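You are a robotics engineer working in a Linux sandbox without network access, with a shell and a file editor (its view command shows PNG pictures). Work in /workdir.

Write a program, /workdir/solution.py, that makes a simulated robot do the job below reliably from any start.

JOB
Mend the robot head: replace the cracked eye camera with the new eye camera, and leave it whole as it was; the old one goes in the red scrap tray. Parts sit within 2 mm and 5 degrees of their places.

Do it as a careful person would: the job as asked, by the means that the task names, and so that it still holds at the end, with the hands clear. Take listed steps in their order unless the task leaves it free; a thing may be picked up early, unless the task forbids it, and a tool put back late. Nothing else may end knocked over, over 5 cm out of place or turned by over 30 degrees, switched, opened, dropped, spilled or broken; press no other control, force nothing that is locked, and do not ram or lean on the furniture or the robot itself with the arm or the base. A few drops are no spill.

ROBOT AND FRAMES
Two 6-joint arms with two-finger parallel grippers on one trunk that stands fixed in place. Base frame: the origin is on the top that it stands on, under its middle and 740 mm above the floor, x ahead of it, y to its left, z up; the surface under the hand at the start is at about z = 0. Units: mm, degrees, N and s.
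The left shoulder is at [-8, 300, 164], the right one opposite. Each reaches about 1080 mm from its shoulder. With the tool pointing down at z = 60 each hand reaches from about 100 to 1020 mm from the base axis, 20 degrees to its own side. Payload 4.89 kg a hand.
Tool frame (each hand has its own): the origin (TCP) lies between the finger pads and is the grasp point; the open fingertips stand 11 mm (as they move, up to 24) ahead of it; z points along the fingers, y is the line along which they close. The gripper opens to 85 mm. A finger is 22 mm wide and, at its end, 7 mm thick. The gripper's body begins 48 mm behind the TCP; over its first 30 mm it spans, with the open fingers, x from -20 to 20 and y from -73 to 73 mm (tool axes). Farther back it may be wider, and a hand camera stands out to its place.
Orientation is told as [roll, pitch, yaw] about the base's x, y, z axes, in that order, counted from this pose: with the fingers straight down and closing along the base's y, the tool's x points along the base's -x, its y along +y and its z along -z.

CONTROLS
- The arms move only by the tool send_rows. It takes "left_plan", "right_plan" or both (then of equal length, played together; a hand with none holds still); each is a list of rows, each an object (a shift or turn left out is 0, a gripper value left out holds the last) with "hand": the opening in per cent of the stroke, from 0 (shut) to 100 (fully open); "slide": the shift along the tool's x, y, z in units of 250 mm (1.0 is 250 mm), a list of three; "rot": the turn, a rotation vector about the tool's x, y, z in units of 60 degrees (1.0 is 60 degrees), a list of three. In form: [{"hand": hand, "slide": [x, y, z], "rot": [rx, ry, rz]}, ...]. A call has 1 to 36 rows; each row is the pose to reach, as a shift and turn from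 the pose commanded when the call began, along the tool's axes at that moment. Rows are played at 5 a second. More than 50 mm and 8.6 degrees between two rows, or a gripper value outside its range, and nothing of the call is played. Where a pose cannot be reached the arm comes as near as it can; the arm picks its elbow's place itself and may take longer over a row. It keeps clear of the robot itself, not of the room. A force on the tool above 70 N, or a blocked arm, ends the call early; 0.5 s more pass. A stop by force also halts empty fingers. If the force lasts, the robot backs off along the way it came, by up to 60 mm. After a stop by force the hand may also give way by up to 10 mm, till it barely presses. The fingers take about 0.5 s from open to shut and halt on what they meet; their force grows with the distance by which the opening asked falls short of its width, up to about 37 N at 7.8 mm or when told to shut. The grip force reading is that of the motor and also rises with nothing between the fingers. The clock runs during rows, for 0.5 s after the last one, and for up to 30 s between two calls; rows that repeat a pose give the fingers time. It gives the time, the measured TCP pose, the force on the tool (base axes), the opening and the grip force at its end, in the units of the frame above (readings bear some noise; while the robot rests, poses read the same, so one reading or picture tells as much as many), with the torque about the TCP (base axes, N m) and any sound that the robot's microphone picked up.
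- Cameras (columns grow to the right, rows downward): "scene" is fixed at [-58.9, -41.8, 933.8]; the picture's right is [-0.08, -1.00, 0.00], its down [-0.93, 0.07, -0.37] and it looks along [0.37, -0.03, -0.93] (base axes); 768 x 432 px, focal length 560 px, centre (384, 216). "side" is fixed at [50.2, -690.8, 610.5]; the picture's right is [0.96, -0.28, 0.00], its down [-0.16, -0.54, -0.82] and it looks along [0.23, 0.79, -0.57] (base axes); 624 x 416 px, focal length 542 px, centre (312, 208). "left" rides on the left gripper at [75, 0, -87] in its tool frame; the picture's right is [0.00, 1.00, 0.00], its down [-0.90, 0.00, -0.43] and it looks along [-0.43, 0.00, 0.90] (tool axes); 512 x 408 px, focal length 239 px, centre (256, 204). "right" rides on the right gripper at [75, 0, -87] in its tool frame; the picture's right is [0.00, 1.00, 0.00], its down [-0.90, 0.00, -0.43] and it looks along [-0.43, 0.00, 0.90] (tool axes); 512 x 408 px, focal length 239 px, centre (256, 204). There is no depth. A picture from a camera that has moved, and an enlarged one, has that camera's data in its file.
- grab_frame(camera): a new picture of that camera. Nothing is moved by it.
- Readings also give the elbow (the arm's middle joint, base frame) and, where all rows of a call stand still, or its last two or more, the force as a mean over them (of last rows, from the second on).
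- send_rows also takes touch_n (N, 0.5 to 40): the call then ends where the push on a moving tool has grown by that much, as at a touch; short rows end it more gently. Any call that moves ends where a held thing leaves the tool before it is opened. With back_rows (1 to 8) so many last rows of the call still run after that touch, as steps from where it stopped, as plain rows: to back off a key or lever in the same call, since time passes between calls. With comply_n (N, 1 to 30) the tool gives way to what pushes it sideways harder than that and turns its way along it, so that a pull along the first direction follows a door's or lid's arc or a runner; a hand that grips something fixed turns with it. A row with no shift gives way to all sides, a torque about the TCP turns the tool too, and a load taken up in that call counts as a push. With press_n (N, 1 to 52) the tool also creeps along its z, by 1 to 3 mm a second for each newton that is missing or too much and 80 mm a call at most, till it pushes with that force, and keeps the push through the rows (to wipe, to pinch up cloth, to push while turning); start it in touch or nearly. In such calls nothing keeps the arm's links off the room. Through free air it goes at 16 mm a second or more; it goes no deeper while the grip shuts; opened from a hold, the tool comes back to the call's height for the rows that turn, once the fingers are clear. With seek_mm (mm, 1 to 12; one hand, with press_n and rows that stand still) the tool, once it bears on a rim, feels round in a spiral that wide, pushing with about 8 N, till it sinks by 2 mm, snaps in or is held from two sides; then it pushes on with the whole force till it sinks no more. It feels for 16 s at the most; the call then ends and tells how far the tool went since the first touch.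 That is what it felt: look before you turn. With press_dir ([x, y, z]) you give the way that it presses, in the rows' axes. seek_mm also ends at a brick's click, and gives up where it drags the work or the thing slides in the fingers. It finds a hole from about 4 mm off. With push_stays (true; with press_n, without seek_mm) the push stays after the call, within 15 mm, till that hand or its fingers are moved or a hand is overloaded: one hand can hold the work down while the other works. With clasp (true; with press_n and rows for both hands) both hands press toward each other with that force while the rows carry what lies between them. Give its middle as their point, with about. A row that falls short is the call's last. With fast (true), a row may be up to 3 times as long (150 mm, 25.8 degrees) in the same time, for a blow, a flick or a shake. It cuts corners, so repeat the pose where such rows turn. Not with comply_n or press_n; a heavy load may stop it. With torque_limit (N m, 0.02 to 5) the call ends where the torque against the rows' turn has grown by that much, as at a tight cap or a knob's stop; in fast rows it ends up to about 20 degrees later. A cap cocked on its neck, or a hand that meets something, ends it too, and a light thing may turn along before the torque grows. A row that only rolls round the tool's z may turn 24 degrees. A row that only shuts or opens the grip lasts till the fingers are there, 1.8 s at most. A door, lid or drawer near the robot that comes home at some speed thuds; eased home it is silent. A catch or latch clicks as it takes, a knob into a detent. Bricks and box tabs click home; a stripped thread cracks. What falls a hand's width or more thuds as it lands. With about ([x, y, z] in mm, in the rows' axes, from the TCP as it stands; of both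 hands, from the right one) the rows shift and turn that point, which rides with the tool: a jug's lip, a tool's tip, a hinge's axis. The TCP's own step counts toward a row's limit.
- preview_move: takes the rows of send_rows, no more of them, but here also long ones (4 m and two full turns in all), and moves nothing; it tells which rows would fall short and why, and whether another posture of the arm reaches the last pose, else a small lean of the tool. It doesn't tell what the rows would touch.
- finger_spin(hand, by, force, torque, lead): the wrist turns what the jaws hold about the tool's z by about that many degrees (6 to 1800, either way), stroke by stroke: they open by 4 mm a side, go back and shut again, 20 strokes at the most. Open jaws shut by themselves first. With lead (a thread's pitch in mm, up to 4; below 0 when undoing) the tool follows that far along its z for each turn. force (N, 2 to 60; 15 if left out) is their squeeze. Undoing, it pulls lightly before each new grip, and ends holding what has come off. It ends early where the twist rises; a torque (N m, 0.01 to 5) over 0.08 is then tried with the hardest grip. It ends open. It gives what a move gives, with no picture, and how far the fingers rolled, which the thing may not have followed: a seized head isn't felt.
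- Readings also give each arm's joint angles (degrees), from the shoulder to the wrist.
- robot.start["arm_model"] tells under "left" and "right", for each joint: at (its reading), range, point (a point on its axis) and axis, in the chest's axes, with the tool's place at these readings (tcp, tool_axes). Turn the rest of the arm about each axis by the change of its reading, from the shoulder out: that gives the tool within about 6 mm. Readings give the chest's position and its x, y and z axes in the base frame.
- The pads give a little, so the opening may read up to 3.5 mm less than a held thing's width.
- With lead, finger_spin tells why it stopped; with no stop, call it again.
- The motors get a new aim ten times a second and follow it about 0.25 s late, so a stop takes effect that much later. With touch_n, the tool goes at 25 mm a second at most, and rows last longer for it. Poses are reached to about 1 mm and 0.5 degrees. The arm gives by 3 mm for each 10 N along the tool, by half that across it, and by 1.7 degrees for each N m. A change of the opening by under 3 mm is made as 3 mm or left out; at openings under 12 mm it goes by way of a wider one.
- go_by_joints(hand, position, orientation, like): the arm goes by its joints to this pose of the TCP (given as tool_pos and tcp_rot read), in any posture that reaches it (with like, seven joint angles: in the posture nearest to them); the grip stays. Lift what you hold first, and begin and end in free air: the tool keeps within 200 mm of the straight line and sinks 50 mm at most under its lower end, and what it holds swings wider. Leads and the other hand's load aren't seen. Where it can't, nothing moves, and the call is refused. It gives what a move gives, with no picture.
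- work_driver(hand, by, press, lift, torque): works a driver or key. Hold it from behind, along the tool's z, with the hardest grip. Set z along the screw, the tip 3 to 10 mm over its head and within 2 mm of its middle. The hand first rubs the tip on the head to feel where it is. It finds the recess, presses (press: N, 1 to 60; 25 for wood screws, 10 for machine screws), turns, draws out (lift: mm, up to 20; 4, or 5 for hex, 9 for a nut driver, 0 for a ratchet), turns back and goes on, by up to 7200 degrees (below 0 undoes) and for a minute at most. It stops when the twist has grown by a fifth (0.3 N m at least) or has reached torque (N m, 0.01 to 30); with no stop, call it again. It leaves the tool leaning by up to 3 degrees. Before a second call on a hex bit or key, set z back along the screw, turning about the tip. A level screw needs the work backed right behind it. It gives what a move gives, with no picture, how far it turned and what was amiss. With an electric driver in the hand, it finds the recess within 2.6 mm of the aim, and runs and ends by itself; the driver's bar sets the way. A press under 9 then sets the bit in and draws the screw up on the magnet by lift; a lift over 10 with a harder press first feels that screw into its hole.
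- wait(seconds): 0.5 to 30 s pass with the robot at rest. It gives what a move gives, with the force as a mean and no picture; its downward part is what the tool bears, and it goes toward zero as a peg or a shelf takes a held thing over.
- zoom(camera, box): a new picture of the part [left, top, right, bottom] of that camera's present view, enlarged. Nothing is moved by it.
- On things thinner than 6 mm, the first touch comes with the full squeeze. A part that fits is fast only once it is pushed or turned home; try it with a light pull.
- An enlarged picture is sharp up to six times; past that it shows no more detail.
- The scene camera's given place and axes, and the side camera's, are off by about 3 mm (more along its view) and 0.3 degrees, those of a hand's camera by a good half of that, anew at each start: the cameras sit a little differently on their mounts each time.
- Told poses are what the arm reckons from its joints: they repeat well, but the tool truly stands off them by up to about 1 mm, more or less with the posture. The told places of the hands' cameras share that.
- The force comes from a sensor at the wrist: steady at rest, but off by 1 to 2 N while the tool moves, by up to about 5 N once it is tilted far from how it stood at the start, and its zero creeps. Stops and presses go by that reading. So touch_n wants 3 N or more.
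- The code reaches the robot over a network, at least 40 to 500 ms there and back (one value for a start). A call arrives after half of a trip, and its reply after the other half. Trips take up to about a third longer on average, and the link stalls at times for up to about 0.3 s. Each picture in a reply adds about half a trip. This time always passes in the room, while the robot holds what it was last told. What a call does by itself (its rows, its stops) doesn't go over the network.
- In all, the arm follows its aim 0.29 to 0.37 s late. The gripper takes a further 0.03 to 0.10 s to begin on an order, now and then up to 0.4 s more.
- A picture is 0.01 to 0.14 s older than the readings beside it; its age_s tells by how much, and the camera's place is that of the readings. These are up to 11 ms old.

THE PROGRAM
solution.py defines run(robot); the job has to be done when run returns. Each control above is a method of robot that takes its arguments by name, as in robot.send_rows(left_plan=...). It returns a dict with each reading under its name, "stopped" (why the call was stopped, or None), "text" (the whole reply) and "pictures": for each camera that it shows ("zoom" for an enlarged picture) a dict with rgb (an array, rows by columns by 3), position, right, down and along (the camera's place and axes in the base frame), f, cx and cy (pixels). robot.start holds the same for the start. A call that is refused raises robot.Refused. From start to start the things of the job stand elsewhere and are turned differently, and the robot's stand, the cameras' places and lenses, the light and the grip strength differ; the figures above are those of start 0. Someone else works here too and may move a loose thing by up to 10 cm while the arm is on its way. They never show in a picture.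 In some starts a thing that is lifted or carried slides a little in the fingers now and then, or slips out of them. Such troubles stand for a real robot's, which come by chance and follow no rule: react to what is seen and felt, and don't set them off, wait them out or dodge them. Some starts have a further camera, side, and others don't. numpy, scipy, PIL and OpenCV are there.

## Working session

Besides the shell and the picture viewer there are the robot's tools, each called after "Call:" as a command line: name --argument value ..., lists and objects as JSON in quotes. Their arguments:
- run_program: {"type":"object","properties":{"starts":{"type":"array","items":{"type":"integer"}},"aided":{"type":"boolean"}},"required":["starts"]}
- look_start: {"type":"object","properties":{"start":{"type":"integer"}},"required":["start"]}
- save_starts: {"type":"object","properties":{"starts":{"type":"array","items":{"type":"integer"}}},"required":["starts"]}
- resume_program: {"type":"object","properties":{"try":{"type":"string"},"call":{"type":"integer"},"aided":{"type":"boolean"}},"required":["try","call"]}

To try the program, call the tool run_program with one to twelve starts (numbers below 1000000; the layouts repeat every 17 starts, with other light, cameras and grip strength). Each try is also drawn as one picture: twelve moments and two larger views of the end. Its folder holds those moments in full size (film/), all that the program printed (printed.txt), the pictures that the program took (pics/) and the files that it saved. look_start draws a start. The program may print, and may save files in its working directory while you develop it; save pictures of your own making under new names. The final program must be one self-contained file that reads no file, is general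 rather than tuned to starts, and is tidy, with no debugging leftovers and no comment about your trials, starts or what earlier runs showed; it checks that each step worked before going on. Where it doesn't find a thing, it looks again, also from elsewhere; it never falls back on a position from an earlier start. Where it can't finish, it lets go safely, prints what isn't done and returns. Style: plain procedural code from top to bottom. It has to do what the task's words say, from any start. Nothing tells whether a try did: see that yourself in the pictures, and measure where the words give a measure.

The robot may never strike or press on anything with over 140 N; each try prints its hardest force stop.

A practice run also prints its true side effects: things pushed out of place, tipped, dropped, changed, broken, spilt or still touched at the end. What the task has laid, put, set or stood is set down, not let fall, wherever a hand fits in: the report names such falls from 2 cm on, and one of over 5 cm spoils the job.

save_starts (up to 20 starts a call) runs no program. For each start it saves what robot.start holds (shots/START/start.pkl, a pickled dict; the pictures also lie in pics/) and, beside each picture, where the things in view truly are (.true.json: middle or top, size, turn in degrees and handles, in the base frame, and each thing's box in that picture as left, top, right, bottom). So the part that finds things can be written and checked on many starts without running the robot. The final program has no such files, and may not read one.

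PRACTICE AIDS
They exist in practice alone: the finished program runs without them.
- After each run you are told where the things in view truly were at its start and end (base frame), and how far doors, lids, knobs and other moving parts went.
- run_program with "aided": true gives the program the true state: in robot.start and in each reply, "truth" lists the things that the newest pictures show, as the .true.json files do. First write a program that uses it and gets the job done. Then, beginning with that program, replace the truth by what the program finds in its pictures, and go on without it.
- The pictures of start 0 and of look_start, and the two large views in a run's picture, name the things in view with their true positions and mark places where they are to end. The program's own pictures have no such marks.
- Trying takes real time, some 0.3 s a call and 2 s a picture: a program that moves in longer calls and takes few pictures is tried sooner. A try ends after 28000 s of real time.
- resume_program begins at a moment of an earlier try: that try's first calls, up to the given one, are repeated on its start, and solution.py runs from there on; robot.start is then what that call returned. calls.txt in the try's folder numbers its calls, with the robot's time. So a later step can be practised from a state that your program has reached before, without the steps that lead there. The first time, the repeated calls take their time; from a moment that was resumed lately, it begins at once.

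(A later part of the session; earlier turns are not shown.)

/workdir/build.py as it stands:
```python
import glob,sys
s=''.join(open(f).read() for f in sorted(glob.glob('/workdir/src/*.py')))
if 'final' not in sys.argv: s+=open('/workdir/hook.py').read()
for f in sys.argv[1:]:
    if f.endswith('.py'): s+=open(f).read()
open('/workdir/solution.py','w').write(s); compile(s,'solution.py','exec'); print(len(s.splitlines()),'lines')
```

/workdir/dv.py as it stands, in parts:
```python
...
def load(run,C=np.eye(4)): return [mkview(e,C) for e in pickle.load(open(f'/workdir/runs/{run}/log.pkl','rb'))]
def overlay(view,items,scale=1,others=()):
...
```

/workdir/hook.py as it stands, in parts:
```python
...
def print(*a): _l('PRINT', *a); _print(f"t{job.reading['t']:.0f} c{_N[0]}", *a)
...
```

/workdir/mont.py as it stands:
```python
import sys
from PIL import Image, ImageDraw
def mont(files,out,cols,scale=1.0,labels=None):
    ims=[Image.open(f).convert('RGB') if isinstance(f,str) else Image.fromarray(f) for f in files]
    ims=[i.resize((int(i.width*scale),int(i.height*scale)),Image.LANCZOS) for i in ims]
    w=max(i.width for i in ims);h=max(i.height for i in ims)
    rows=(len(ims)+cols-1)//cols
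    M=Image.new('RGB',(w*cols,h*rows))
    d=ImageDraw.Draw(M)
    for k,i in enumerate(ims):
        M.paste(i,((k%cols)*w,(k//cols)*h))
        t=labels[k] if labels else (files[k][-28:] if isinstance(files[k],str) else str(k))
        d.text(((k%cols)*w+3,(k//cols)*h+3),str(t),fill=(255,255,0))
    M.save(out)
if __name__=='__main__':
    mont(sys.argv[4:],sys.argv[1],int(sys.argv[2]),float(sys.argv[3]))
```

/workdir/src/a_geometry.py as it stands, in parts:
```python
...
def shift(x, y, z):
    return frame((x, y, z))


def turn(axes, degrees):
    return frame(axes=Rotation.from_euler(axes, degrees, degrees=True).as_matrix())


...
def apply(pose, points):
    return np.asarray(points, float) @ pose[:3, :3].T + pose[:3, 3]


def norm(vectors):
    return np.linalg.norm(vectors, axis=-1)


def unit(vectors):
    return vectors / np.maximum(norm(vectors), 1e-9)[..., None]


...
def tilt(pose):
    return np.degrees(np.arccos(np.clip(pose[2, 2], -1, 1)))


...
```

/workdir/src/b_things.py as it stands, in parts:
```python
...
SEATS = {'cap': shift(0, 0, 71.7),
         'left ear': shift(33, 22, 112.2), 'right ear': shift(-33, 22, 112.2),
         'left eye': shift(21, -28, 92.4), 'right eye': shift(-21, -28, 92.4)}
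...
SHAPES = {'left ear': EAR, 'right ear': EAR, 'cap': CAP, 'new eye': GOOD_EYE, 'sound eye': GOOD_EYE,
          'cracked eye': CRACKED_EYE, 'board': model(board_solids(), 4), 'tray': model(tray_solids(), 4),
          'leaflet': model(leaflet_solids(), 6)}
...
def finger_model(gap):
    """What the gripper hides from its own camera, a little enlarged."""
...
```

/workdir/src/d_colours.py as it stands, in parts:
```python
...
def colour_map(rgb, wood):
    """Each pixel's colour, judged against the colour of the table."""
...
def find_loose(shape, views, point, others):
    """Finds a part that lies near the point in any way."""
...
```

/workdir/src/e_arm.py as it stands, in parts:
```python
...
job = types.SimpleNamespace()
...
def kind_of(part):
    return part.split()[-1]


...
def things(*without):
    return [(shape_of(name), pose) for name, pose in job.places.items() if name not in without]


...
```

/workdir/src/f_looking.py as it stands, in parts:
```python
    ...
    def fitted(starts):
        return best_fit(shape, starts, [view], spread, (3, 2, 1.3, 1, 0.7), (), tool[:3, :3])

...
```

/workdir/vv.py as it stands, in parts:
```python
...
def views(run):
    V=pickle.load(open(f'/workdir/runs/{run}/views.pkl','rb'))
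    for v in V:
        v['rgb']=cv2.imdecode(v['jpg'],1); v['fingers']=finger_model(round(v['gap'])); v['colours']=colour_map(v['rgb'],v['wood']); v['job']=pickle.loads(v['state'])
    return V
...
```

```bash
cd /workdir && cat src/i_job.py hook.py drop.py mkdrop.sh t6.py t8.py vv.py ed.py
```

```text
# ---------------------------------------------------------------- the job


def begin(robot):
    job.robot, job.reading, job.sounds = robot, robot.start, ''
    job.camera_offset, job.wood, job.force_zero = np.eye(4), None, np.zeros(3)
    job.places, job.last_seen, job.held = {}, {}, None
    job.used_spots, job.bumps = [], []
    job.fitted = {'left ear': 'left ear', 'right ear': 'right ear', 'cap': 'cap',
                  'cracked eye': 'left eye', 'sound eye': 'right eye'}
    job.seat_of = {**job.fitted, 'new eye': 'left eye'}
    job.bare, job.wall = np.zeros((2, *CELLS.shape[:2]), bool)
    job.room = np.full(job.bare.shape, 1000.0)
    reset_aim()
    park_left_arm()
    move(tool_at((SURVEYS[0][0][0], job.aim[1, 3], CEILING), 0), 85)


def take_stock():
    survey()
    calibrate()


def make_handy(part):
    """Turns a loose part, setting it down in between, until it can be taken the way it goes into its seat."""
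    for _ in range(5):
        if job.held is None:
            if part not in job.places:
                locate(part)
            if plan_grasp(part, job.places[part], things(part))[4] == READY:
                return
            pick_up(part)
        park()
    raise Mishap(f'the {part} could not be stood up')


def take_off(part):
    """Takes a part off the head and leaves it on the table, clear of the other things."""
    if part in job.fitted:
        pull_out(part)
    elif job.held is None:
        if part not in job.places:
            locate(part)
        skin = apply(job.places[part], SHAPES[part]['skin'])
        if min(distance_to(skin, *thing).min() for thing in things(part)) > 20:
            return
        pick_up(part)
    park()


def tell_eyes_apart():
    """Sees which of the two eyes in the open head is the cracked one."""
    head = job.places['head']
    travel(viewpoint(apply(head, (0, -35, 95)), heading(head) + 90, 175, 0.42))
    measure_head()
    view = look(apply(job.places['head'], (0, -35, 95)), 75)
    scores = {seat: likeness(CRACKED_EYE, job.places['head'] @ SEATS[seat], [view])
              - likeness(GOOD_EYE, job.places['head'] @ SEATS[seat], [view]) for seat in ('left eye', 'right eye')}
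    sound, cracked = sorted(scores, key=scores.get)
    if scores[cracked] - scores[sound] < 0.2:
        raise Mishap('the two eyes look alike')
    job.fitted.update({'cracked eye': cracked, 'sound eye': sound})
    job.seat_of.update({'cracked eye': cracked, 'new eye': cracked})


def in_tray(part):
    middle = apply(inverse(job.places['tray']) @ job.places[part], SHAPES[part]['middle'])
    return np.all(np.abs(middle) < (52, 37, 27))


def scrap_cracked_eye():
    part = 'cracked eye'
    if part in job.fitted:
        pull_out(part)
    elif job.held is None:
        job.places.pop(part, None)
        locate(part)
        if in_tray(part):
            return
        pick_up(part)
    offsets = sorted(itertools.product((0, -25, 25), (0, -14, 14)), key=norm)
    spots = apply(job.places['tray'], np.c_[offsets, np.full(9, 4)])
    attitudes = [attitude for attitude in ATTITUDES['eye'] if lean_of(attitude @ inverse(job.grip)) < 70]
    leaning = [attitudes[0] @ turn(*lean) for lean in (('x', 25), ('y', 25), ('y', -25), ('x', -25))]
    set_down(*plan_rest(*(rest_choices(spots, [attitude]) for attitude in attitudes + leaning)), RED)
    if not in_tray(part):
        raise Mishap('the cracked eye is not in the tray')


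def install(part):
    if part in job.fitted:
        measure_head()
        return check_seat(part)
    if job.held is None:
        make_handy(part)
        pick_up(part)
    put_in(part)


def lift_hand():
    """Gets the hand up to where it is free to travel, if need be by way of a step aside."""
    steps = [(*(far * circle(2)[k]), rise) for far in (60, 130, 240) for k in range(0, 24, 3) for rise in (25, 0)]
    for step in [(0, 0, 0)] + steps:
        aside = shift(*step) @ job.aim
        above = at_height(aside, cruise_height(aside))
        middle = (*OPEN_SPACE, above[2, 3])
        if not any(step) or way_is_clear([job.aim, aside, above], things(), 2):
            if any(reachable([aside, above, last]) for last in (frame(middle, above[:3, :3]), tool_at(middle, 20))):
                for corner in (aside, above):
                    move(corner, step=10, free=False, touch_n=15)
                return


def recover():
    """Gets the hand up and clear after a mishap, and looks at everything anew."""
    if job.held is None and read_gap() < 5:
        set_fingers(20)
    lift_hand()
    survey()


def keep_trying(step, *parts, tries=8):
    """Does a step, after each mishap anew.  Tells whether it got done."""
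    for attempt in range(tries):
        try:
            if attempt:
                recover()
            step(*parts)
            return True
        except (Mishap, job.robot.Refused) as mishap:
            print(f'Trouble: {mishap}.')
    return False


def put_down_here():
    """Lowers what the hand holds onto whatever lies under it, and lets go."""
    move(raised(job.aim, -job.aim[2, 3]), free=False, touch_n=4)
    let_go(job.width + 8)


def withdraw():
    """Leaves nothing in the hand, and the hand well above the table."""
    if job.held and not keep_trying(park, tries=1) and job.held:
        keep_trying(put_down_here, tries=1)
    lift_hand()
    travel(tool_at((280, -250, CEILING), 0), 85)


STEPS = [('find the head and the tray', take_stock),
         ('stand the new eye up', make_handy, 'new eye'),
         ('take the left ear off', take_off, 'left ear'),
         ('take the right ear off', take_off, 'right ear'),
         ('take the cap off', take_off, 'cap'),
         ('find out which eye is cracked', tell_eyes_apart),
         ('put the cracked eye in the tray', scrap_cracked_eye),
         ('plug the new eye in', install, 'new eye'),
         ('put the cap on', install, 'cap'),
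         ('put the right ear on', install, 'right ear'),
         ('put the left ear on', install, 'left ear')]


def run(robot):
    begin(robot)
    for number, (_, step, *parts) in enumerate(STEPS):
        if not keep_trying(step, *parts):
            print('Not done:', '; '.join(words for words, *_ in STEPS[number:]) + '.')
            break
    else:
        print('The head is mended and the cracked eye is in the tray.')
    keep_trying(withdraw, tries=1)


# ======== development hook (not part of the final program)
import warnings; warnings.simplefilter('ignore'); import pickle as _pk, time as _tm, traceback as _tb
_LOG = open('log.txt', 'w'); _VIEWS = []; _T0 = _tm.time(); _print = print
def _s(T): return ' '.join(f'{x:.1f}' for x in np.r_[T[:3, 3], Rotation.from_matrix(T[:3, :3]).as_euler('xyz', degrees=True)])
def _v(x): return ' '.join(f'{a:.1f}' for a in x)
def _l(*a):
    _LOG.write(f"[{getattr(job, 'reading', {}).get('t', 0):.0f} c{_N[0]}] " + ' '.join(str(x) for x in a) + '\n'); _LOG.flush()
def print(*a): _l('PRINT', *a); _print(f"t{job.reading['t']:.0f} c{_N[0]}", *a)
_N = [0]
class _Robot:
    def __init__(s, r): s.r = r; s.start = r.start; s.Refused = r.Refused
    def __getattr__(s, k):
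        def f(**kw):
            if _N[0] > 1100: raise RuntimeError('too long')
            _N[0] += 1; out = getattr(s.r, k)(**kw)
            if 'truth' in out: job.truth = out['truth']
            if k == 'preview_move' and any('fall short' in q for q in out): _l('   preview:', out['text'][:120].replace('\n', ' | '))
            return out
        return f
def _wrap(name, after=None, before=False):
    f = globals()[name]
    def g(*a, **k):
        if before: _l('>', name, *[x for x in a if isinstance(x, str)])
        r = f(*a, **k)
        if after: after(r, *a, **k)
        return r
    globals()[name] = g
def _play(poses, gap=None, free=True, _f=play, **o):
    try: return _f(poses, gap, free, **o)
    finally:
        r = job.reading; extra = [x for x in r['text'].splitlines() if not x.startswith(('left_', 'right_', 't:', 'chest', 'right joints'))]; extra = [x[:90] for x in extra]
        _l(f"   play n{len(poses)} {'' if free else 'C'} {o or ''} to {_s(poses[-1] @ DOWN)} err {_v(read_tool()[:3, 3] - poses[-1][:3, 3])} {apart(read_tool(), poses[-1])[1]:.1f}d F {_v(read_force())} T {' '.join(f'{x:.2f}' for x in r['right_torque'])} gap {r['right_finger_gap']}/{gap} {r['right_grip_force']}N", *extra)
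play = _play
def _look(v, *a):
    _VIEWS.append(dict({k: x for k, x in v.items() if k not in ('fingers', 'colours', 'rgb')}, jpg=cv2.imencode('.png', v['rgb'])[1], gap=read_gap(), truth=getattr(job, 'truth', None), call=_N[0], wood=job.wood,
                       state=_pk.dumps({k: x for k, x in vars(job).items() if k not in ('robot', 'reading', 'truth')})))
    v['n'] = len(_VIEWS) - 1
_wrap('look', _look)
def _name(shape): return next((n for n, s in SHAPES.items() if s is shape), 'head')
def _bf(r, shape, poses, views, *a, **k):
    _l(f"  fit {_name(shape)} views {[v['n'] for v in views]} q {r[1]:.2f} -> {_s(r[0])} moved {_v(apart(r[0], poses[0]))}")
    for v in views: _VIEWS[v['n']].setdefault('fits', []).append((_name(shape), dict(job.fitted), r[0], r[1]))
_wrap('best_fit', _bf)
_wrap('fit_with_mount', lambda r, *a: _l('  calib', _s(r[0]), 'offset', _v(untwist(r[1]) * [1, 1, 1, 57, 57, 57]), round(r[2], 2)))
_wrap('plan_grasp', lambda r, p, *a: _l('  grasp', p, 'use', r[4], 'width', r[2], 'gap', r[3], 'in part', _s(r[1] @ DOWN), 'lean', round(float(lean_of(r[0] @ r[1])))))
_wrap('measure_grip', lambda r: _l('  grip', _s(inverse(job.grip) @ DOWN)))
_wrap('stray_points', lambda r, *a: _l('  stray', [_v(p) + f' s{s:.2f}' for p, s in r[:5]]))
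for _n in ('survey', 'locate', 'examine', 'pick_up', 'set_down', 'pull_out', 'put_in', 'make_handy', 'recover', 'tell_eyes_apart'): _wrap(_n, before=True)
_run = run
def run(robot):
    try: _run(_Robot(robot))
    except Exception: _l(_tb.format_exc()); _print(_tb.format_exc()[-200:])
    finally: _pk.dump(_VIEWS, open('views.pkl', 'wb')); _print(f'calls {_N[0]} views {len(_VIEWS)} real {_tm.time() - _T0:.0f}s')

STEPS = [(w, globals()[f.__name__], *p) for w, f, *p in STEPS]


# ======== development only: drops parts at random moments to exercise the recovery
_HAZARD = HAZARD_DICT
_MAX = MAX_DROPS
_D = dict(dice=None, n={})
def _play2(poses, gap=None, free=True, _f=play, **o):
    if _D['dice'] is None: _D['dice'] = np.random.default_rng(SEED + int(abs(sum(job.robot.start['right_tool_pos'])) * 10) + int(job.robot.start['pictures']['right']['rgb'].sum()) % 1000)
    if job.held and free and sum(_D['n'].values()) < _MAX and _D['n'].get(job.held, 0) < 2:
        hits = np.flatnonzero(_D['dice'].random(len(poses)) < _HAZARD.get(job.held, 0))
        if len(hits):
            k = int(hits[0]); part = poses[:k + 1] + [poses[min(k + 1, len(poses) - 1)]] * 3
            rows = rows_for(part, job.aim)
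            for r in rows[k:]: r['hand'] = (job.width + 8) / 0.85
            job.reading = job.robot.send_rows(right_plan=rows, **o); reset_aim(); _D['n'][job.held] = _D['n'].get(job.held, 0) + 1
            print('DROP', job.held, _v(read_tool()[:3, 3]))
            return _f([job.aim] * 3, 0, False)
    return _f(poses, gap, free, **o)
play = _play2
#!/bin/bash
# mkdrop.sh "hazard dict" max seed
sed "s/HAZARD_DICT/$1/; s/MAX_DROPS/$2/; s/SEED/$3/" drop.py > drop_cfg.py && python3 build.py drop_cfg.py
import sys
from vv import *
for _f in sorted(glob.glob('/workdir/src/[e-i]_*.py')): exec(compile(open(_f).read(),_f,'exec'))
import vv
def setup(V,n):
    vars(job).clear(); vars(job).update(V[n]['job'])
if __name__=='__main__':
  ims=[]
  for run,ns,part,drop in (('013_start14',[26,27,28],'new eye',0),('013_start14',list(range(35,42)),'new eye',0),('013_start9',[26,27,28],'right ear',0),('012_start3',[50,51,52],'cap',0),('013_start0',[10,11,12],'new eye',0),
        ('013_start7',[3,4,5,6],'new eye',0),('013_start7',[3,4,5,6],'left ear',0),('013_start7',[3,4,5,6],'left ear','left ear'),('013_start7',[3,4,5,6],'cap','cap'),('013_start1',[34,35],'cracked eye','cracked eye'),('013_start1',[34,35],'new eye',0)):
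    V=views(run); setup(V,ns[-1]+1); W=[V[n] for n in ns]
    if ns[0]==3:
        for v in W: v['camera']=v['camera']@job.camera_offset
    job.places.pop(part,None)
    if drop: job.fitted.pop(drop)
    P,q=find_upright(SHAPES['leaflet'],V[:3],(70,-540),(640,400)); job.places['leaflet']=P
    job.bare[:]=False; job.wall[:]=False; map_table(V[:3])
    t=time.time(); pts=stray_points(SHAPES[part],W)
    print(run,part,drop,[(np.round(p).tolist(),round(float(s),2)) for p,s in pts[:5]],round(time.time()-t,1))
    m=np.nan_to_num(stray_map(SHAPES[part],W[1]))[1:-1,1:-1]; im=W[1]['rgb'].copy(); im[...,1]=np.clip(im[...,1]+m*400,0,255); ims.append(cv2.resize(im,None,fx=.75,fy=.75))
  mont(ims,'m1.png',4)
from vv import *
PAL=np.array([[190,160,110],[0,200,0],[220,0,0],[255,140,0],[255,230,0],[0,80,255],[0,0,0],[255,255,255],[110,110,110],[255,0,255]],np.uint8)
if __name__=='__main__':
  ims=[]
  for a in sys.argv[1:]:
    run,ns=a.split(':'); V=views(run)
    for n in ns.split(','):
        v=V[int(n)]; last={}
        for name,fitted,pose,q in v.get('fits',[]): last[name]=(fitshape(name,fitted),pose)
        last.pop('tray',None)
        ims+= [cv2.resize(overlay(v,last.values(),1),None,fx=.6,fy=.6), cv2.resize(PAL[v['colours']],None,fx=.6,fy=.6)]
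  mont(ims,'m1.png',6)
# python3 vv.py out cols scale RUN:n,n,n ...   shows logged views with their last fits
import sys
from dv import *
def views(run):
    V=pickle.load(open(f'/workdir/runs/{run}/views.pkl','rb'))
    for v in V:
        v['rgb']=cv2.imdecode(v['jpg'],1); v['fingers']=finger_model(round(v['gap'])); v['colours']=colour_map(v['rgb'],v['wood']); v['job']=pickle.loads(v['state'])
    return V
def fitshape(name,fitted): return head_model(tuple(sorted(fitted.items()))) if name=='head' else SHAPES[name]
if __name__=='__main__':
    ims=[]
    for a in sys.argv[4:]:
        run,ns=a.split(':'); V=views(run)
        for n in ns.split(','):
            raw=n.endswith('r'); v=V[int(n.rstrip('r'))]; last={}
            for name,fitted,pose,q in v.get('fits',[]): last[name]=(fitshape(name,fitted),pose)
            ims.append(overlay(v,[] if raw else last.values(),float(sys.argv[3])))
    mont(ims,sys.argv[1],int(sys.argv[2]))
def sub(f, a, b):
    f='/workdir/src/'+f if '/' not in f and not f.startswith('hook') else f
    s=open(f).read(); assert s.count(a)>=1, (f,a); open(f,'w').write(s.replace(a,b,1))
def span(f,a,b,new):
    f='/workdir/src/'+f if '/' not in f and not f.startswith('hook') else f
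    s=open(f).read(); i=s.index(a); j=s.index(b,i+1) if b else len(s); open(f,'w').write(s[:i]+new+s[j:])
```

```bash
cd /workdir && python3 build.py final && for d in runs/01[2-7]_start*; do if grep -q "slipped" $d/log.txt 2>/dev/null; then echo "== $d"; grep -n -B3 "slipped" $d/log.txt | cut -c1-170 | grep -v preview | head -12; fi; done; cat dv.py
```

```text
1656 lines
== runs/012_start3
253-[401 c246]   grip 0.1 -11.5 64.2 -0.0 0.3 90.0
254-[401 c246] > put_in cap
255-[403 c247]    play n5   to 327.8 -433.2 190.9 0.0 0.1 50.2 err 0.0 0.1 -0.3 0.2d F -0.2 -0.5 -0.3 T 0.06 -0.01 -0.01 gap 0.0/None 24.4N right joints allow a turn abou
256:[403 c247] PRINT Trouble: the cap slipped out of the fingers.
== runs/013_start14
148-[219 c176] > set_down
149-[223 c179]    play n6   to 342.2 -220.2 197.3 -0.6 -29.8 79.9 err -0.7 0.2 -0.0 0.1d F -0.2 0.4 -1.3 T 0.03 0.03 -0.06 gap 30.0/None 34.7N
150-[225 c180]    play n17   to 350.9 -219.4 197.3 38.1 34.1 -11.3 err -5.1 -1.0 -0.3 64.2d F -0.6 0.3 -1.6 T 0.12 0.04 -0.12 gap 0.0/None 18.2N heard: thud stopped in ro
151:[225 c180] PRINT Trouble: the new eye slipped out of the fingers.
--
578-[1029 c714] > set_down
579-[1033 c717]    play n6   to 338.5 -206.3 201.5 0.2 -0.4 10.0 err -0.2 0.1 -0.2 0.2d F 0.6 0.0 -1.2 T 0.02 0.09 0.00 gap 24.0/None 34.7N
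580-[1037 c719]    play n5  {'touch_n': 7} to 338.9 -205.9 60.1 -0.0 0.4 10.1 err 0.1 -0.4 64.0 0.5d F -0.3 -0.4 -0.3 T 0.06 -0.03 0.01 gap 0.0/None 26.4N heard: thud sto
581:[1037 c719] PRINT Trouble: the new eye slipped out of the fingers.
--
741-[1348 c908] > set_down
742-[1351 c911]    play n6   to 355.5 -202.8 201.4 0.4 17.5 10.4 err -0.1 0.3 -0.2 0.3d F 0.2 -1.0 -1.2 T 0.16 0.07 -0.06 gap 24.0/None 35.0N
== runs/013_start9
107-[142 c133]    play n2   to 264.4 -11.9 182.7 0.0 0.0 18.1 err 0.2 0.1 0.3 0.3d F 0.4 -0.5 0.3 T 0.10 0.05 0.00 gap 30.0/None 35.7N
108-[144 c134]    play n5   to 215.0 75.0 182.7 0.0 0.0 10.0 err 0.1 0.1 0.1 0.4d F 0.8 -0.7 -0.2 T 0.12 0.12 0.00 gap 30.0/None 36.2N
109-[150 c136]    play n5  {'touch_n': 7} to 215.0 75.0 62.3 0.0 0.0 10.0 err -0.3 0.4 9.9 0.4d F -0.1 -0.5 1.9 T 0.09 -0.01 0.01 gap 6.9/None 35.2N stopped in row 4 (rig
110:[150 c136] PRINT Trouble: the right ear slipped out of the fingers.
== runs/015_start14
53-[83 c70]    play n2  {'touch_n': 10} to 200.6 -352.1 90.0 0.2 30.5 68.9 err -0.0 0.0 -0.3 0.2d F 0.1 0.5 -0.4 T -0.07 -0.02 -0.01 gap 30.0/None 35.2N
54-[86 c72]    play n3 C  to 211.4 -338.9 89.9 0.9 28.8 75.7 err 0.0 0.1 -0.1 0.2d F 0.0 -0.1 0.1 T 0.02 -0.07 -0.02 gap 36.0/36.0 0.1N
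55-[86 c72]    play n15  {'touch_n': 10} to 319.9 -211.4 90.0 -0.1 30.0 139.7 err -108.5 -127.4 -0.2 64.4d F 0.0 -0.1 0.1 T 0.02 -0.07 -0.02 gap 36.0/None 0.1N
56:[86 c72] PRINT Trouble: the new eye slipped out of the fingers.
== runs/016_start4
41-[60 c60]    play n2  {'touch_n': 10} to 207.8 -298.3 92.1 -0.5 45.7 -34.0 err 0.1 0.1 0.1 0.2d F 1.7 2.2 -1.9 T -0.16 0.33 0.34 gap 30.0/None 23.6N
42-[65 c62]    play n3 C  to 254.3 -250.3 92.1 38.4 17.7 20.0 err 0.0 0.1 -0.1 0.2d F 0.8 1.7 -1.2 T -0.15 0.16 0.23 gap 36.1/36.0 0.0N
43-[65 c62]    play n17  {'touch_n': 10} to 308.7 -193.7 92.1 30.6 -30.3 61.0 err -54.4 -56.5 -0.1 62.1d F 0.8 1.7 -1.2 T -0.15 0.16 0.23 gap 36.1/None 0.0N
44:[65 c62] PRINT Trouble: the new eye slipped out of the fingers.
== runs/017_start0
67-[118 c87]    play n2  {'touch_n': 10} to 404.5 -140.0 67.3 -0.2 -40.1 -120.6 err 0.2 0.3 -0.2 0.1d F -1.1 -1.4 -1.2 T 0.06 -0.06 0.04 gap 30.0/None 36.5N
68-[124 c89]    play n3 C  to 402.9 -140.9 66.9 -39.6 26.0 -2.0 err 0.0 0.0 0.0 0.0d F -1.6 -1.9 -0.9 T 0.08 -0.11 0.07 gap 36.0/36.0 0.0N
69-[124 c89]    play n17  {'touch_n': 10} to 402.7 -141.3 67.3 -39.7 26.2 -1.9 err 0.2 0.4 -0.4 0.3d F -1.6 -1.9 -0.9 T 0.08 -0.11 0.07 gap 36.0/None 0.0N
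70:[124 c89] PRINT Trouble: the new eye slipped out of the fingers.
--
128-[213 c157]    play n17  {'touch_n': 10} to 389.0 -59.8 121.3 -41.7 -13.9 -16.2 err 0.3 0.4 -0.5 0.4d F -1.2 -1.7 0.6 T 0.23 -0.11 0.13 gap 30.0/None 36.7N
129-[217 c159]    play n3 C  to 387.0 -12.1 121.7 0.1 -39.7 -99.9 err -0.1 0.0 0.0 0.0d F -0.7 -1.9 0.4 T 0.23 -0.09 0.06 gap 36.0/36.0 0.0N
130-[217 c159]    play n12  {'touch_n': 10} to 386.9 -11.8 121.3 0.1 -39.6 -100.1 err -0.0 -0.3 0.4 0.2d F -0.7 -1.9 0.4 T 0.23 -0.09 0.06 gap 36.0/None 0.0N
131:[217 c159] PRINT Trouble: the new eye slipped out of the fingers.
# development helpers for vision
import pickle,glob,time
for _f in sorted(glob.glob('/workdir/src/[a-d]_*.py')): exec(compile(open(_f).read(),_f,'exec'))
from mont import mont
def rd_tool(r,h='right'): return frame(r[h+'_tool_pos'],Rotation.from_euler('xyz',r[h+'_tcp_rot'],degrees=True).as_matrix()@np.diag([-1.,1,-1]))
def mkview(e,C=np.eye(4)):
    p=e['pic'];h=e['h'];A=np.c_[p['right'],p['down'],p['along']];u,_,vt=np.linalg.svd(A)
    cam=frame(p['position'],u@vt);g=e['read'][h+'_finger_gap']
    return dict(rgb=p['rgb'],camera=cam@C,f=p['f'],centre=np.array([p['cx'],p['cy']]),tool=cam@inverse(MOUNT),fingers=finger_model(round(g)),gap=g,tag=e['tag'],truth=e['truth'],read=e['read'],h=h)
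def load(run,C=np.eye(4)): return [mkview(e,C) for e in pickle.load(open(f'/workdir/runs/{run}/log.pkl','rb'))]
def overlay(view,items,scale=1,others=()):
    im=cv2.resize(view['rgb'],None,fx=scale,fy=scale,interpolation=cv2.INTER_CUBIC)
    im=np.clip((im/255.)**0.7*255,0,255).astype(np.uint8).copy()
    for shape,pose in items:
        n=visible_edges(shape,pose,view,others)
        if not len(n): continue
        uv=project(view,apply(pose,shape['points'][n]))[0]*scale-0.5
        for u,v in uv: cv2.circle(im,(int(u*16),int(v*16)),14,(0,255,0),-1,cv2.LINE_AA,4)
    return im
def truth_pose(ts,name):
    c=[t for t in ts if t['name']==name][-1]
    return shift(*c['centre'][:2],0)@turn('z',c['yaw'])
def show(T): return np.round(np.r_[T[:3,3],Rotation.from_matrix(T[:3,:3]).as_euler('xyz',degrees=True)],2)
np.set_printoptions(suppress=True,linewidth=200,precision=2)
FIT={'O':(('sound eye','right eye'),('cracked eye','left eye'))}
FIT['OC']=FIT['O']+(('cap','cap'),); FIT['OCPM']=FIT['OC']+(('left ear','left ear'),('right ear','right ear'))
def shape_of(k): return head_model(FIT[k]) if k in FIT else SHAPES[{'new':'new eye','ear':'left ear'}.get(k,k)]
def load2(run,C=np.eye(4),wood=None):
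    V=load(run,C)
    if wood is None: wood=np.median(np.vstack([v['rgb'][:230].reshape(-1,3) for v in V[:2]]),0)
    for v in V: v['colours']=colour_map(v['rgb'],wood)
    return V
PAL=np.array([(200,160,110),(0,170,0),(255,0,0),(255,130,0),(255,240,0),(0,100,255),(0,0,0),(230,230,255),(110,110,130),(255,0,255)],np.uint8)
```

```bash
cd /workdir && cat > t9.py <<'EOF'
# collects the examine cases of logged runs
from t6 import *
import re
cases=[]
for d in sorted(glob.glob('/workdir/runs/01[5-9]_start*')+glob.glob('/workdir/runs/0[2-9]?_start*')):
    run=d.split('/')[-1]
    try: L=open(d+'/log.txt').read().splitlines()
    except: continue
    V=None; part=None
    for i,l in enumerate(L):
        m=re.search(r'> examine (.*)',l)
        if m: part=m.group(1).strip(); n=0; continue
        m=re.search(r'fit (.*) views \[(.*)\] q ([-\d.]+) -> (.*) moved',l)
        if m and part and kind_of(m.group(1))==kind_of(part):
            n+=1
            if n==2:
                if V is None: V=pickle.load(open(d+'/views.pkl','rb'))
                ns=[int(x) for x in m.group(2).split(',')]
                cases.append(dict(run=run,part=part,ns=ns,q=float(m.group(3)),pose=[float(x) for x in m.group(4).split()],views=[V[k] for k in ns],truth=[V[k]['truth'] for k in ns])); part=None
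pickle.dump(cases,open('cases.pkl','wb')); print(len(cases))
c=cases[0]; print([ {k:v for k,v in t.items() if k!='box'} for t in c['truth'][-1] if 'eye' in t['name']])
print(sorted({t['name'] for c in cases for ts in c['truth'] for t in ts}))
EOF
python3 t9.py
```

```text
Traceback (most recent call last):
  File "/workdir/t9.py", line 17, in <module>
    if V is None: V=pickle.load(open(d+'/views.pkl','rb'))
                                ~~~~^^^^^^^^^^^^^^^^^^^^^
FileNotFoundError: [Errno 2] No such file or directory: '/workdir/runs/016_start12/views.pkl'
```

```bash
cd /workdir && sed -i "s|    try: L=open(d+'/log.txt').read().splitlines()|    try: L=open(d+'/log.txt').read().splitlines(); open(d+'/views.pkl')|" t9.py && python3 t9.py; df -h /workdir | tail -1
```

```text
215
[{'name': 'eye camera', 'centre': [241.0, -56.0, 89.0], 'size': [24.0, 30.0, 31.0], 'yaw': -137.0, 'tilt': 0, 'foot_top_z': [73.0, 104.0]}, {'name': 'eye camera', 'centre': [221.0, -233.0, 14.0], 'size': [24.0, 30.0, 31.0], 'yaw': 172.0, 'tilt': 73, 'foot_top_z': [-8.0, 35.0]}, {'name': 'cracked eye camera', 'centre': [210.0, -85.0, 89.0], 'size': [24.0, 30.0, 31.0], 'yaw': -137.0, 'tilt': 0, 'foot_top_z': [73.0, 104.0]}, {'name': 'spare eye board', 'centre': [283.0, -278.0, 14.0], 'size': [110.0, 100.0, 27.0], 'yaw': -98.0, 'tilt': 0, 'foot_top_z': [0.0, 27.0]}]
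['black thumb nut', 'cracked eye camera', 'eye camera', 'fuse and relay board', 'head leaflet', 'head scrap', 'leg controller chassis', 'motor card board', 'orange clamp bar', 'pointed ear', 'purple motor card', 'red scrap tray', 'robot head', 'skull cap', 'spare eye board']
/dev/vda        252G   15G   67G  19% /
```

```bash
cd /workdir && cat > t10.py <<'EOF'
# regression of find_loose on collected cases
from t6 import *
NAMES={'new eye':'eye camera','cracked eye':'cracked eye camera','left ear':'pointed ear','right ear':'pointed ear','cap':'skull cap'}
def prep(c):
    W=[]
    for v in c['views']:
        v=dict(v); v['rgb']=cv2.imdecode(v['jpg'],1); v['fingers']=finger_model(round(v['gap'])); v['colours']=colour_map(v['rgb'],v['wood']); W.append(v)
    vars(job).clear(); vars(job).update(pickle.loads(W[-1]['state']))
    A=np.zeros((3,3)); b=np.zeros(3)
    for v in W:
        d=v['camera'][:3,:3]@unit(np.r_[(np.array(v['rgb'].shape[1::-1])/2-v['centre'])/v['f'],1]); P=np.eye(3)-np.outer(d,d); A+=P; b+=P@v['camera'][:3,3]
    point=np.linalg.solve(A,b)
    T=[np.array(t['centre']) for ts in c['truth'] for t in ts if t['name']==NAMES[c['part']]]
    T=[t for t in T if all(norm(t-apply(job.places['head']@SEATS[s],SHAPES[p]['middle']))>8 for p,s in job.fitted.items()) and all(norm(t-apply(P,SHAPES[p]['middle']))>8 for p,P in job.places.items() if p in NAMES)]
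    t=min(T,key=lambda t:norm(t-point)) if T else None
    return W,point,t
cases=pickle.load(open('cases.pkl','rb'))
if __name__=='__main__':
  odd={}
  for k,c in enumerate(cases):
    for ts in c['truth']:
        for t in ts:
            if t['name'] in('black thumb nut','fuse and relay board','head scrap','leg controller chassis','motor card board','orange clamp bar','purple motor card'): odd[t['name']]=(c['run'],t['centre'],t['size'])
    W,point,t=prep(c); P=shift(*c['pose'][:3])@turn('xyz',c['pose'][3:]); m=apply(P,SHAPES[c['part']]['middle'])
    there=t is not None and norm(t-point)<1.8*SHAPES[c['part']]['radius']; ok=c['q']>(0.76 if c['part']=='new eye' else 0.68); right=there and norm(m-t)<4
    c['kind']='hit' if ok and right else 'FALSE' if ok else 'MISS' if there else 'none'
    if c['kind'] in('FALSE','MISS'): print(k,c['run'],c['part'],c['ns'],c['kind'],c['q'],point.round(),t,m.round())
  import collections; print(collections.Counter(c['kind'] for c in cases)); print(odd)
  print(sorted(c['q'] for c in cases if c['kind']=='hit')[:12], sorted(c['q'] for c in cases if c['kind']=='none')[-25:])
EOF
python3 t10.py
```

```text
Traceback (most recent call last):
  File "/workdir/t10.py", line 23, in <module>
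    if t['name'] in('black thumb nut','fuse and relay board','head scrap','leg controller chassis','motor card board','orange clamp bar','purple motor card'): odd[t['name']]=(c['run'],t['centre'],t['size'])
                                                                                                                                                                                        ~^^^^^^^^^^
KeyError: 'centre'
```

```bash
cd /workdir && sed -i "s/(c\['run'\],t\['centre'\],t\['size'\])/(c['run'],t.get('centre',t.get('top')))/" t10.py && python3 t10.py
```

```text
42 016_start0 cracked eye [46, 47, 48] MISS 0.45 [286. 137.  19.] [278. 146.  16.] [276. 142.  15.]
43 016_start0 cracked eye [56, 57, 58] MISS 0.56 [288. 177.  12.] [278. 146.  16.] [289. 151.  18.]
44 016_start0 cracked eye [66, 67, 68] MISS 0.53 [286. 145.  10.] [278. 146.  16.] [281. 150.  16.]
48 016_start0 cracked eye [101, 102, 103] MISS 0.49 [285. 165.  10.] [278. 146.  16.] [284. 152.  16.]
49 016_start0 cracked eye [111, 112, 113] MISS 0.61 [285. 145.  11.] [278. 146.  16.] [279. 146.  19.]
51 016_start0 cracked eye [125, 126, 127] MISS 0.44 [285. 164.  10.] [278. 146.  16.] [280. 162.  12.]
52 016_start0 cracked eye [135, 136, 137] MISS 0.42 [286. 145.  11.] [278. 146.  16.] [276. 137.  14.]
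53 016_start0 cracked eye [145, 146, 147] MISS 0.56 [287. 179.  14.] [278. 146.  16.] [289. 151.  20.]
54 016_start0 cracked eye [155, 156, 157] MISS 0.6 [286. 145.  11.] [278. 146.  16.] [281. 148.  20.]
55 016_start0 cracked eye [165, 166, 167] MISS 0.56 [289. 176.  13.] [278. 146.  16.] [291. 151.  19.]
56 016_start0 cracked eye [175, 176, 177] MISS 0.47 [286. 145.  10.] [278. 146.  16.] [275. 140.  16.]
58 016_start0 cracked eye [189, 190, 191] MISS 0.5 [285. 165.  10.] [278. 146.  16.] [282. 158.  14.]
59 016_start0 cracked eye [199, 200, 201] MISS 0.47 [283. 150.  14.] [278. 146.  16.] [281. 148.  16.]
61 016_start10 cracked eye [46, 47, 48] MISS 0.59 [179. 125.  19.] [171. 129.  16.] [168. 124.  19.]
62 016_start10 cracked eye [63, 64, 65] MISS 0.61 [173. 129.  15.] [171. 129.  16.] [169. 130.  18.]
64 016_start10 cracked eye [83, 84, 85] MISS 0.63 [173. 129.  16.] [171. 129.  16.] [171. 130.  18.]
65 016_start10 cracked eye [100, 101, 102] MISS 0.61 [173. 129.  15.] [171. 129.  16.] [170. 130.  17.]
66 016_start10 cracked eye [117, 118, 119] MISS 0.64 [174. 129.  15.] [171. 129.  16.] [172. 130.  18.]
69 016_start10 cracked eye [140, 141, 142] MISS 0.62 [173. 129.  15.] [171. 129.  16.] [174. 127.  19.]
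73 016_start10 cracked eye [166, 167, 168] MISS 0.66 [174. 129.  15.] [171. 129.  16.] [171. 130.  19.]
79 016_start10 cracked eye [198, 199, 200] MISS 0.64 [173. 129.  15.] [171. 129.  16.] [171. 129.  19.]
83 016_start11 cracked eye [46, 47, 48] MISS 0.27 [268. 151.  16.] [250. 156.  16.] [257. 149.  14.]
85 016_start11 cracked eye [59, 60, 61] MISS 0.4 [244. 161.  12.] [250. 156.  16.] [244. 160.  22.]
108 016_start3 cracked eye [49, 50, 51] MISS 0.35 [244. 134.  18.] [237. 126.  16.] [239. 115.  20.]
113 016_start3 cracked eye [100, 101, 102] MISS 0.34 [235. 124.  10.] [237. 126.  16.] [230. 127.  15.]
116 016_start3 cracked eye [124, 125, 126] MISS 0.28 [234. 124.  10.] [237. 126.  16.] [230. 127.  14.]
122 016_start3 cracked eye [172, 173, 174] MISS 0.32 [234. 124.  10.] [237. 126.  16.] [230. 127.  15.]
131 016_start8 cracked eye [63, 64, 65] MISS 0.34 [298. 141.  20.] [288. 139.  16.] [297. 129.  13.]
134 016_start8 cracked eye [100, 101, 102] MISS 0.46 [279. 144.  13.] [288. 139.  16.] [292. 133.  19.]
142 016_start8 cracked eye [168, 169, 170] MISS 0.44 [285. 146.  12.] [288. 139.  16.] [284. 148.  17.]
148 016_start8 cracked eye [215, 216, 217] MISS 0.43 [284. 145.  12.] [288. 139.  16.] [284. 148.  17.]
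163 018_start10 cracked eye [52, 53, 54] MISS 0.57 [188. 148.  14.] [185. 141.  16.] [189. 147.   9.]
165 018_start10 cracked eye [72, 73, 74] MISS 0.66 [187. 149.  14.] [185. 141.  16.] [190. 146.  15.]
167 018_start10 cracked eye [92, 93, 94] MISS 0.63 [188. 149.  14.] [185. 141.  16.] [189. 146.  11.]
169 018_start10 cracked eye [112, 113, 114] MISS 0.66 [188. 149.  14.] [185. 141.  16.] [189. 145.  16.]
170 018_start10 cracked eye [126, 127, 128] FALSE 0.83 [267. -59.  21.] [185. 141.  16.] [267. -74.  35.]
173 018_start11 right ear [32, 33, 34] MISS 0.09 [375. -59. 122.] [368. -63. 128.] [370. -64.  95.]
175 018_start11 right ear [52, 53, 54] MISS 0.12 [375. -60. 122.] [368. -63. 128.] [371. -65.  99.]
178 018_start11 right ear [75, 76, 77] MISS 0.02 [375. -59. 121.] [368. -63. 128.] [368. -65. 109.]
179 018_start11 right ear [89, 90, 91] MISS 0.04 [358. -62. 121.] [368. -63. 128.] [366. -68. 104.]
181 018_start11 right ear [98, 99, 100] MISS 0.07 [374. -60. 122.] [368. -63. 128.] [375. -66. 104.]
184 018_start11 right ear [121, 122, 123] MISS 0.19 [375. -60. 122.] [368. -63. 128.] [364. -68. 100.]
187 018_start11 right ear [144, 145, 146] MISS 0.19 [375. -60. 121.] [368. -63. 128.] [360. -67. 100.]
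189 018_start11 right ear [161, 162, 163] MISS 0.15 [358. -62. 121.] [368. -63. 128.] [370. -65. 116.]
191 018_start11 right ear [170, 171, 172] MISS 0.24 [375. -60. 121.] [368. -63. 128.] [369. -70. 101.]
203 018_start15 left ear [21, 22, 23] MISS 0.54 [ 205. -171.  124.] [ 202. -170.  128.] [ 202. -170.  128.]
205 018_start15 left ear [41, 42, 43] MISS -0.01 [ 205. -171.  123.] [ 202. -170.  128.] [ 202. -169.  106.]
206 018_start15 left ear [58, 59, 60] MISS 0.33 [ 206. -171.  123.] [ 202. -170.  128.] [ 202. -171.  128.]
207 018_start15 left ear [75, 76, 77] MISS 0.25 [ 205. -171.  123.] [ 202. -170.  128.] [ 202. -164.  132.]
208 018_start15 left ear [92, 93, 94] MISS 0.32 [ 205. -171.  122.] [ 202. -170.  128.] [ 202. -171.  127.]
209 018_start15 left ear [109, 110, 111] MISS 0.05 [ 205. -171.  123.] [ 202. -170.  128.] [ 210. -149.  100.]
210 018_start15 left ear [126, 127, 128] MISS 0.14 [ 205. -171.  123.] [ 202. -170.  128.] [ 214. -153.  139.]
Counter({'none': 83, 'hit': 80, 'MISS': 51, 'FALSE': 1})
{'head scrap': ('018_start6', [222.0, 225.0, 4.0]), 'leg controller chassis': ('015_start1', [540.0, 0.0, 645.0]), 'motor card board': ('018_start6', [540.0, 240.0, 614.0]), 'purple motor card': ('018_start6', [482.0, 209.0, 635.0]), 'orange clamp bar': ('018_start6', [548.0, 240.0, 623.0]), 'black thumb nut': ('017_start13', [598.0, 85.0, 619.0]), 'fuse and relay board': ('015_start7', [490.0, -240.0, 614.0])}
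[0.71, 0.72, 0.75, 0.8, 0.8, 0.8, 0.81, 0.81, 0.82, 0.83, 0.83, 0.84] [0.41, 0.42, 0.43, 0.43, 0.43, 0.44, 0.44, 0.45, 0.45, 0.46, 0.46, 0.47, 0.47, 0.48, 0.49, 0.49, 0.5, 0.5, 0.51, 0.51, 0.53, 0.53, 0.53, 0.53, 0.67]
```

```bash
cd /workdir && cat > t11.py <<'EOF'
from t10 import *
import multiprocessing as mp, os
cv2.setNumThreads(1)
def one(k):
    c=cases[k]; W,point,t=prep(c); sh=SHAPES[c['part']]; t0=time.time()
    job.places.pop(c['part'],None)
    P,q=(search(c['part'],W,point) if 'search' in globals() else find_loose(sh,W,point,things())); m=apply(P,sh['middle'])
    there=t is not None and norm(t-point)<1.8*sh['radius']; ok=q>(0.76 if c['part']=='new eye' else 0.68); right=there and norm(m-t)<4
    kind='hit' if ok and right else 'FALSE' if ok else 'MISS' if there else 'none'
    return k,kind,q,P,t,m,time.time()-t0
if __name__=='__main__':
    ks=range(len(cases)) if sys.argv[1]=='all' else [int(x) for x in sys.argv[1].split(',')]
    with mp.Pool(2) as p: R=p.map(one,ks,1)
    ims=[]
    for k,kind,q,P,t,m,dt in R:
        c=cases[k]
        if kind in('FALSE','MISS') or len(R)<30: print(k,c['run'],c['part'],kind,round(q,2),t,m.round(),'tilt',round(tilt(P)),round(dt,1))
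        if (kind in('FALSE','MISS') or len(R)<=4) and len(ims)<24:
            W,_,_=prep(c)
            for v in W: ims+=[cv2.resize(overlay(v,[(SHAPES[c['part']],P)],1),None,fx=.5,fy=.5),cv2.resize(PAL[v['colours']],None,fx=.5,fy=.5)]
    import collections; print(collections.Counter(r[1] for r in R), 'mean time',np.mean([r[-1] for r in R]))
    print(np.round(sorted(r[2] for r in R if r[1]=='hit')[:12],2), np.round(sorted(r[2] for r in R if r[1]=='none')[-12:],2))
    if ims: mont(ims,'m1.png',6)
EOF
OMP_NUM_THREADS=1 OPENBLAS_NUM_THREADS=1 python3 t11.py 42,44,61,64,83,108,131,134,163,165,170,173,203,206
```

```text
42 016_start0 cracked eye hit 0.81 [278. 146.  16.] [278. 147.  16.] tilt 31 2.1
44 016_start0 cracked eye hit 0.86 [278. 146.  16.] [278. 147.  16.] tilt 34 2.5
61 016_start10 cracked eye hit 0.79 [171. 129.  16.] [170. 130.  16.] tilt 31 2.1
64 016_start10 cracked eye hit 0.78 [171. 129.  16.] [170. 130.  16.] tilt 31 1.9
83 016_start11 cracked eye hit 0.8 [250. 156.  16.] [251. 155.  16.] tilt 32 2.3
108 016_start3 cracked eye hit 0.83 [237. 126.  16.] [237. 126.  16.] tilt 34 2.2
131 016_start8 cracked eye hit 0.75 [288. 139.  16.] [288. 139.  15.] tilt 34 1.8
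134 016_start8 cracked eye hit 0.81 [288. 139.  16.] [288. 139.  15.] tilt 35 2.4
163 018_start10 cracked eye MISS 0.65 [185. 141.  16.] [191. 146.  14.] tilt 80 1.4
165 018_start10 cracked eye MISS 0.65 [185. 141.  16.] [190. 146.  15.] tilt 82 1.5
170 018_start10 cracked eye FALSE 0.69 [185. 141.  16.] [266. -76.  25.] tilt 135 2.1
173 018_start11 right ear MISS 0.07 [368. -63. 128.] [367. -65. 105.] tilt 100 2.4
203 018_start15 left ear MISS 0.2 [ 202. -170.  128.] [ 201. -152.  138.] tilt 33 2.4
206 018_start15 left ear MISS 0.36 [ 202. -170.  128.] [ 202. -171.  127.] tilt 143 2.5
Counter({'hit': 8, 'MISS': 5, 'FALSE': 1}) mean time 2.1072096654347012
[0.75 0.78 0.79 0.8  0.81 0.81 0.83 0.86] []
```

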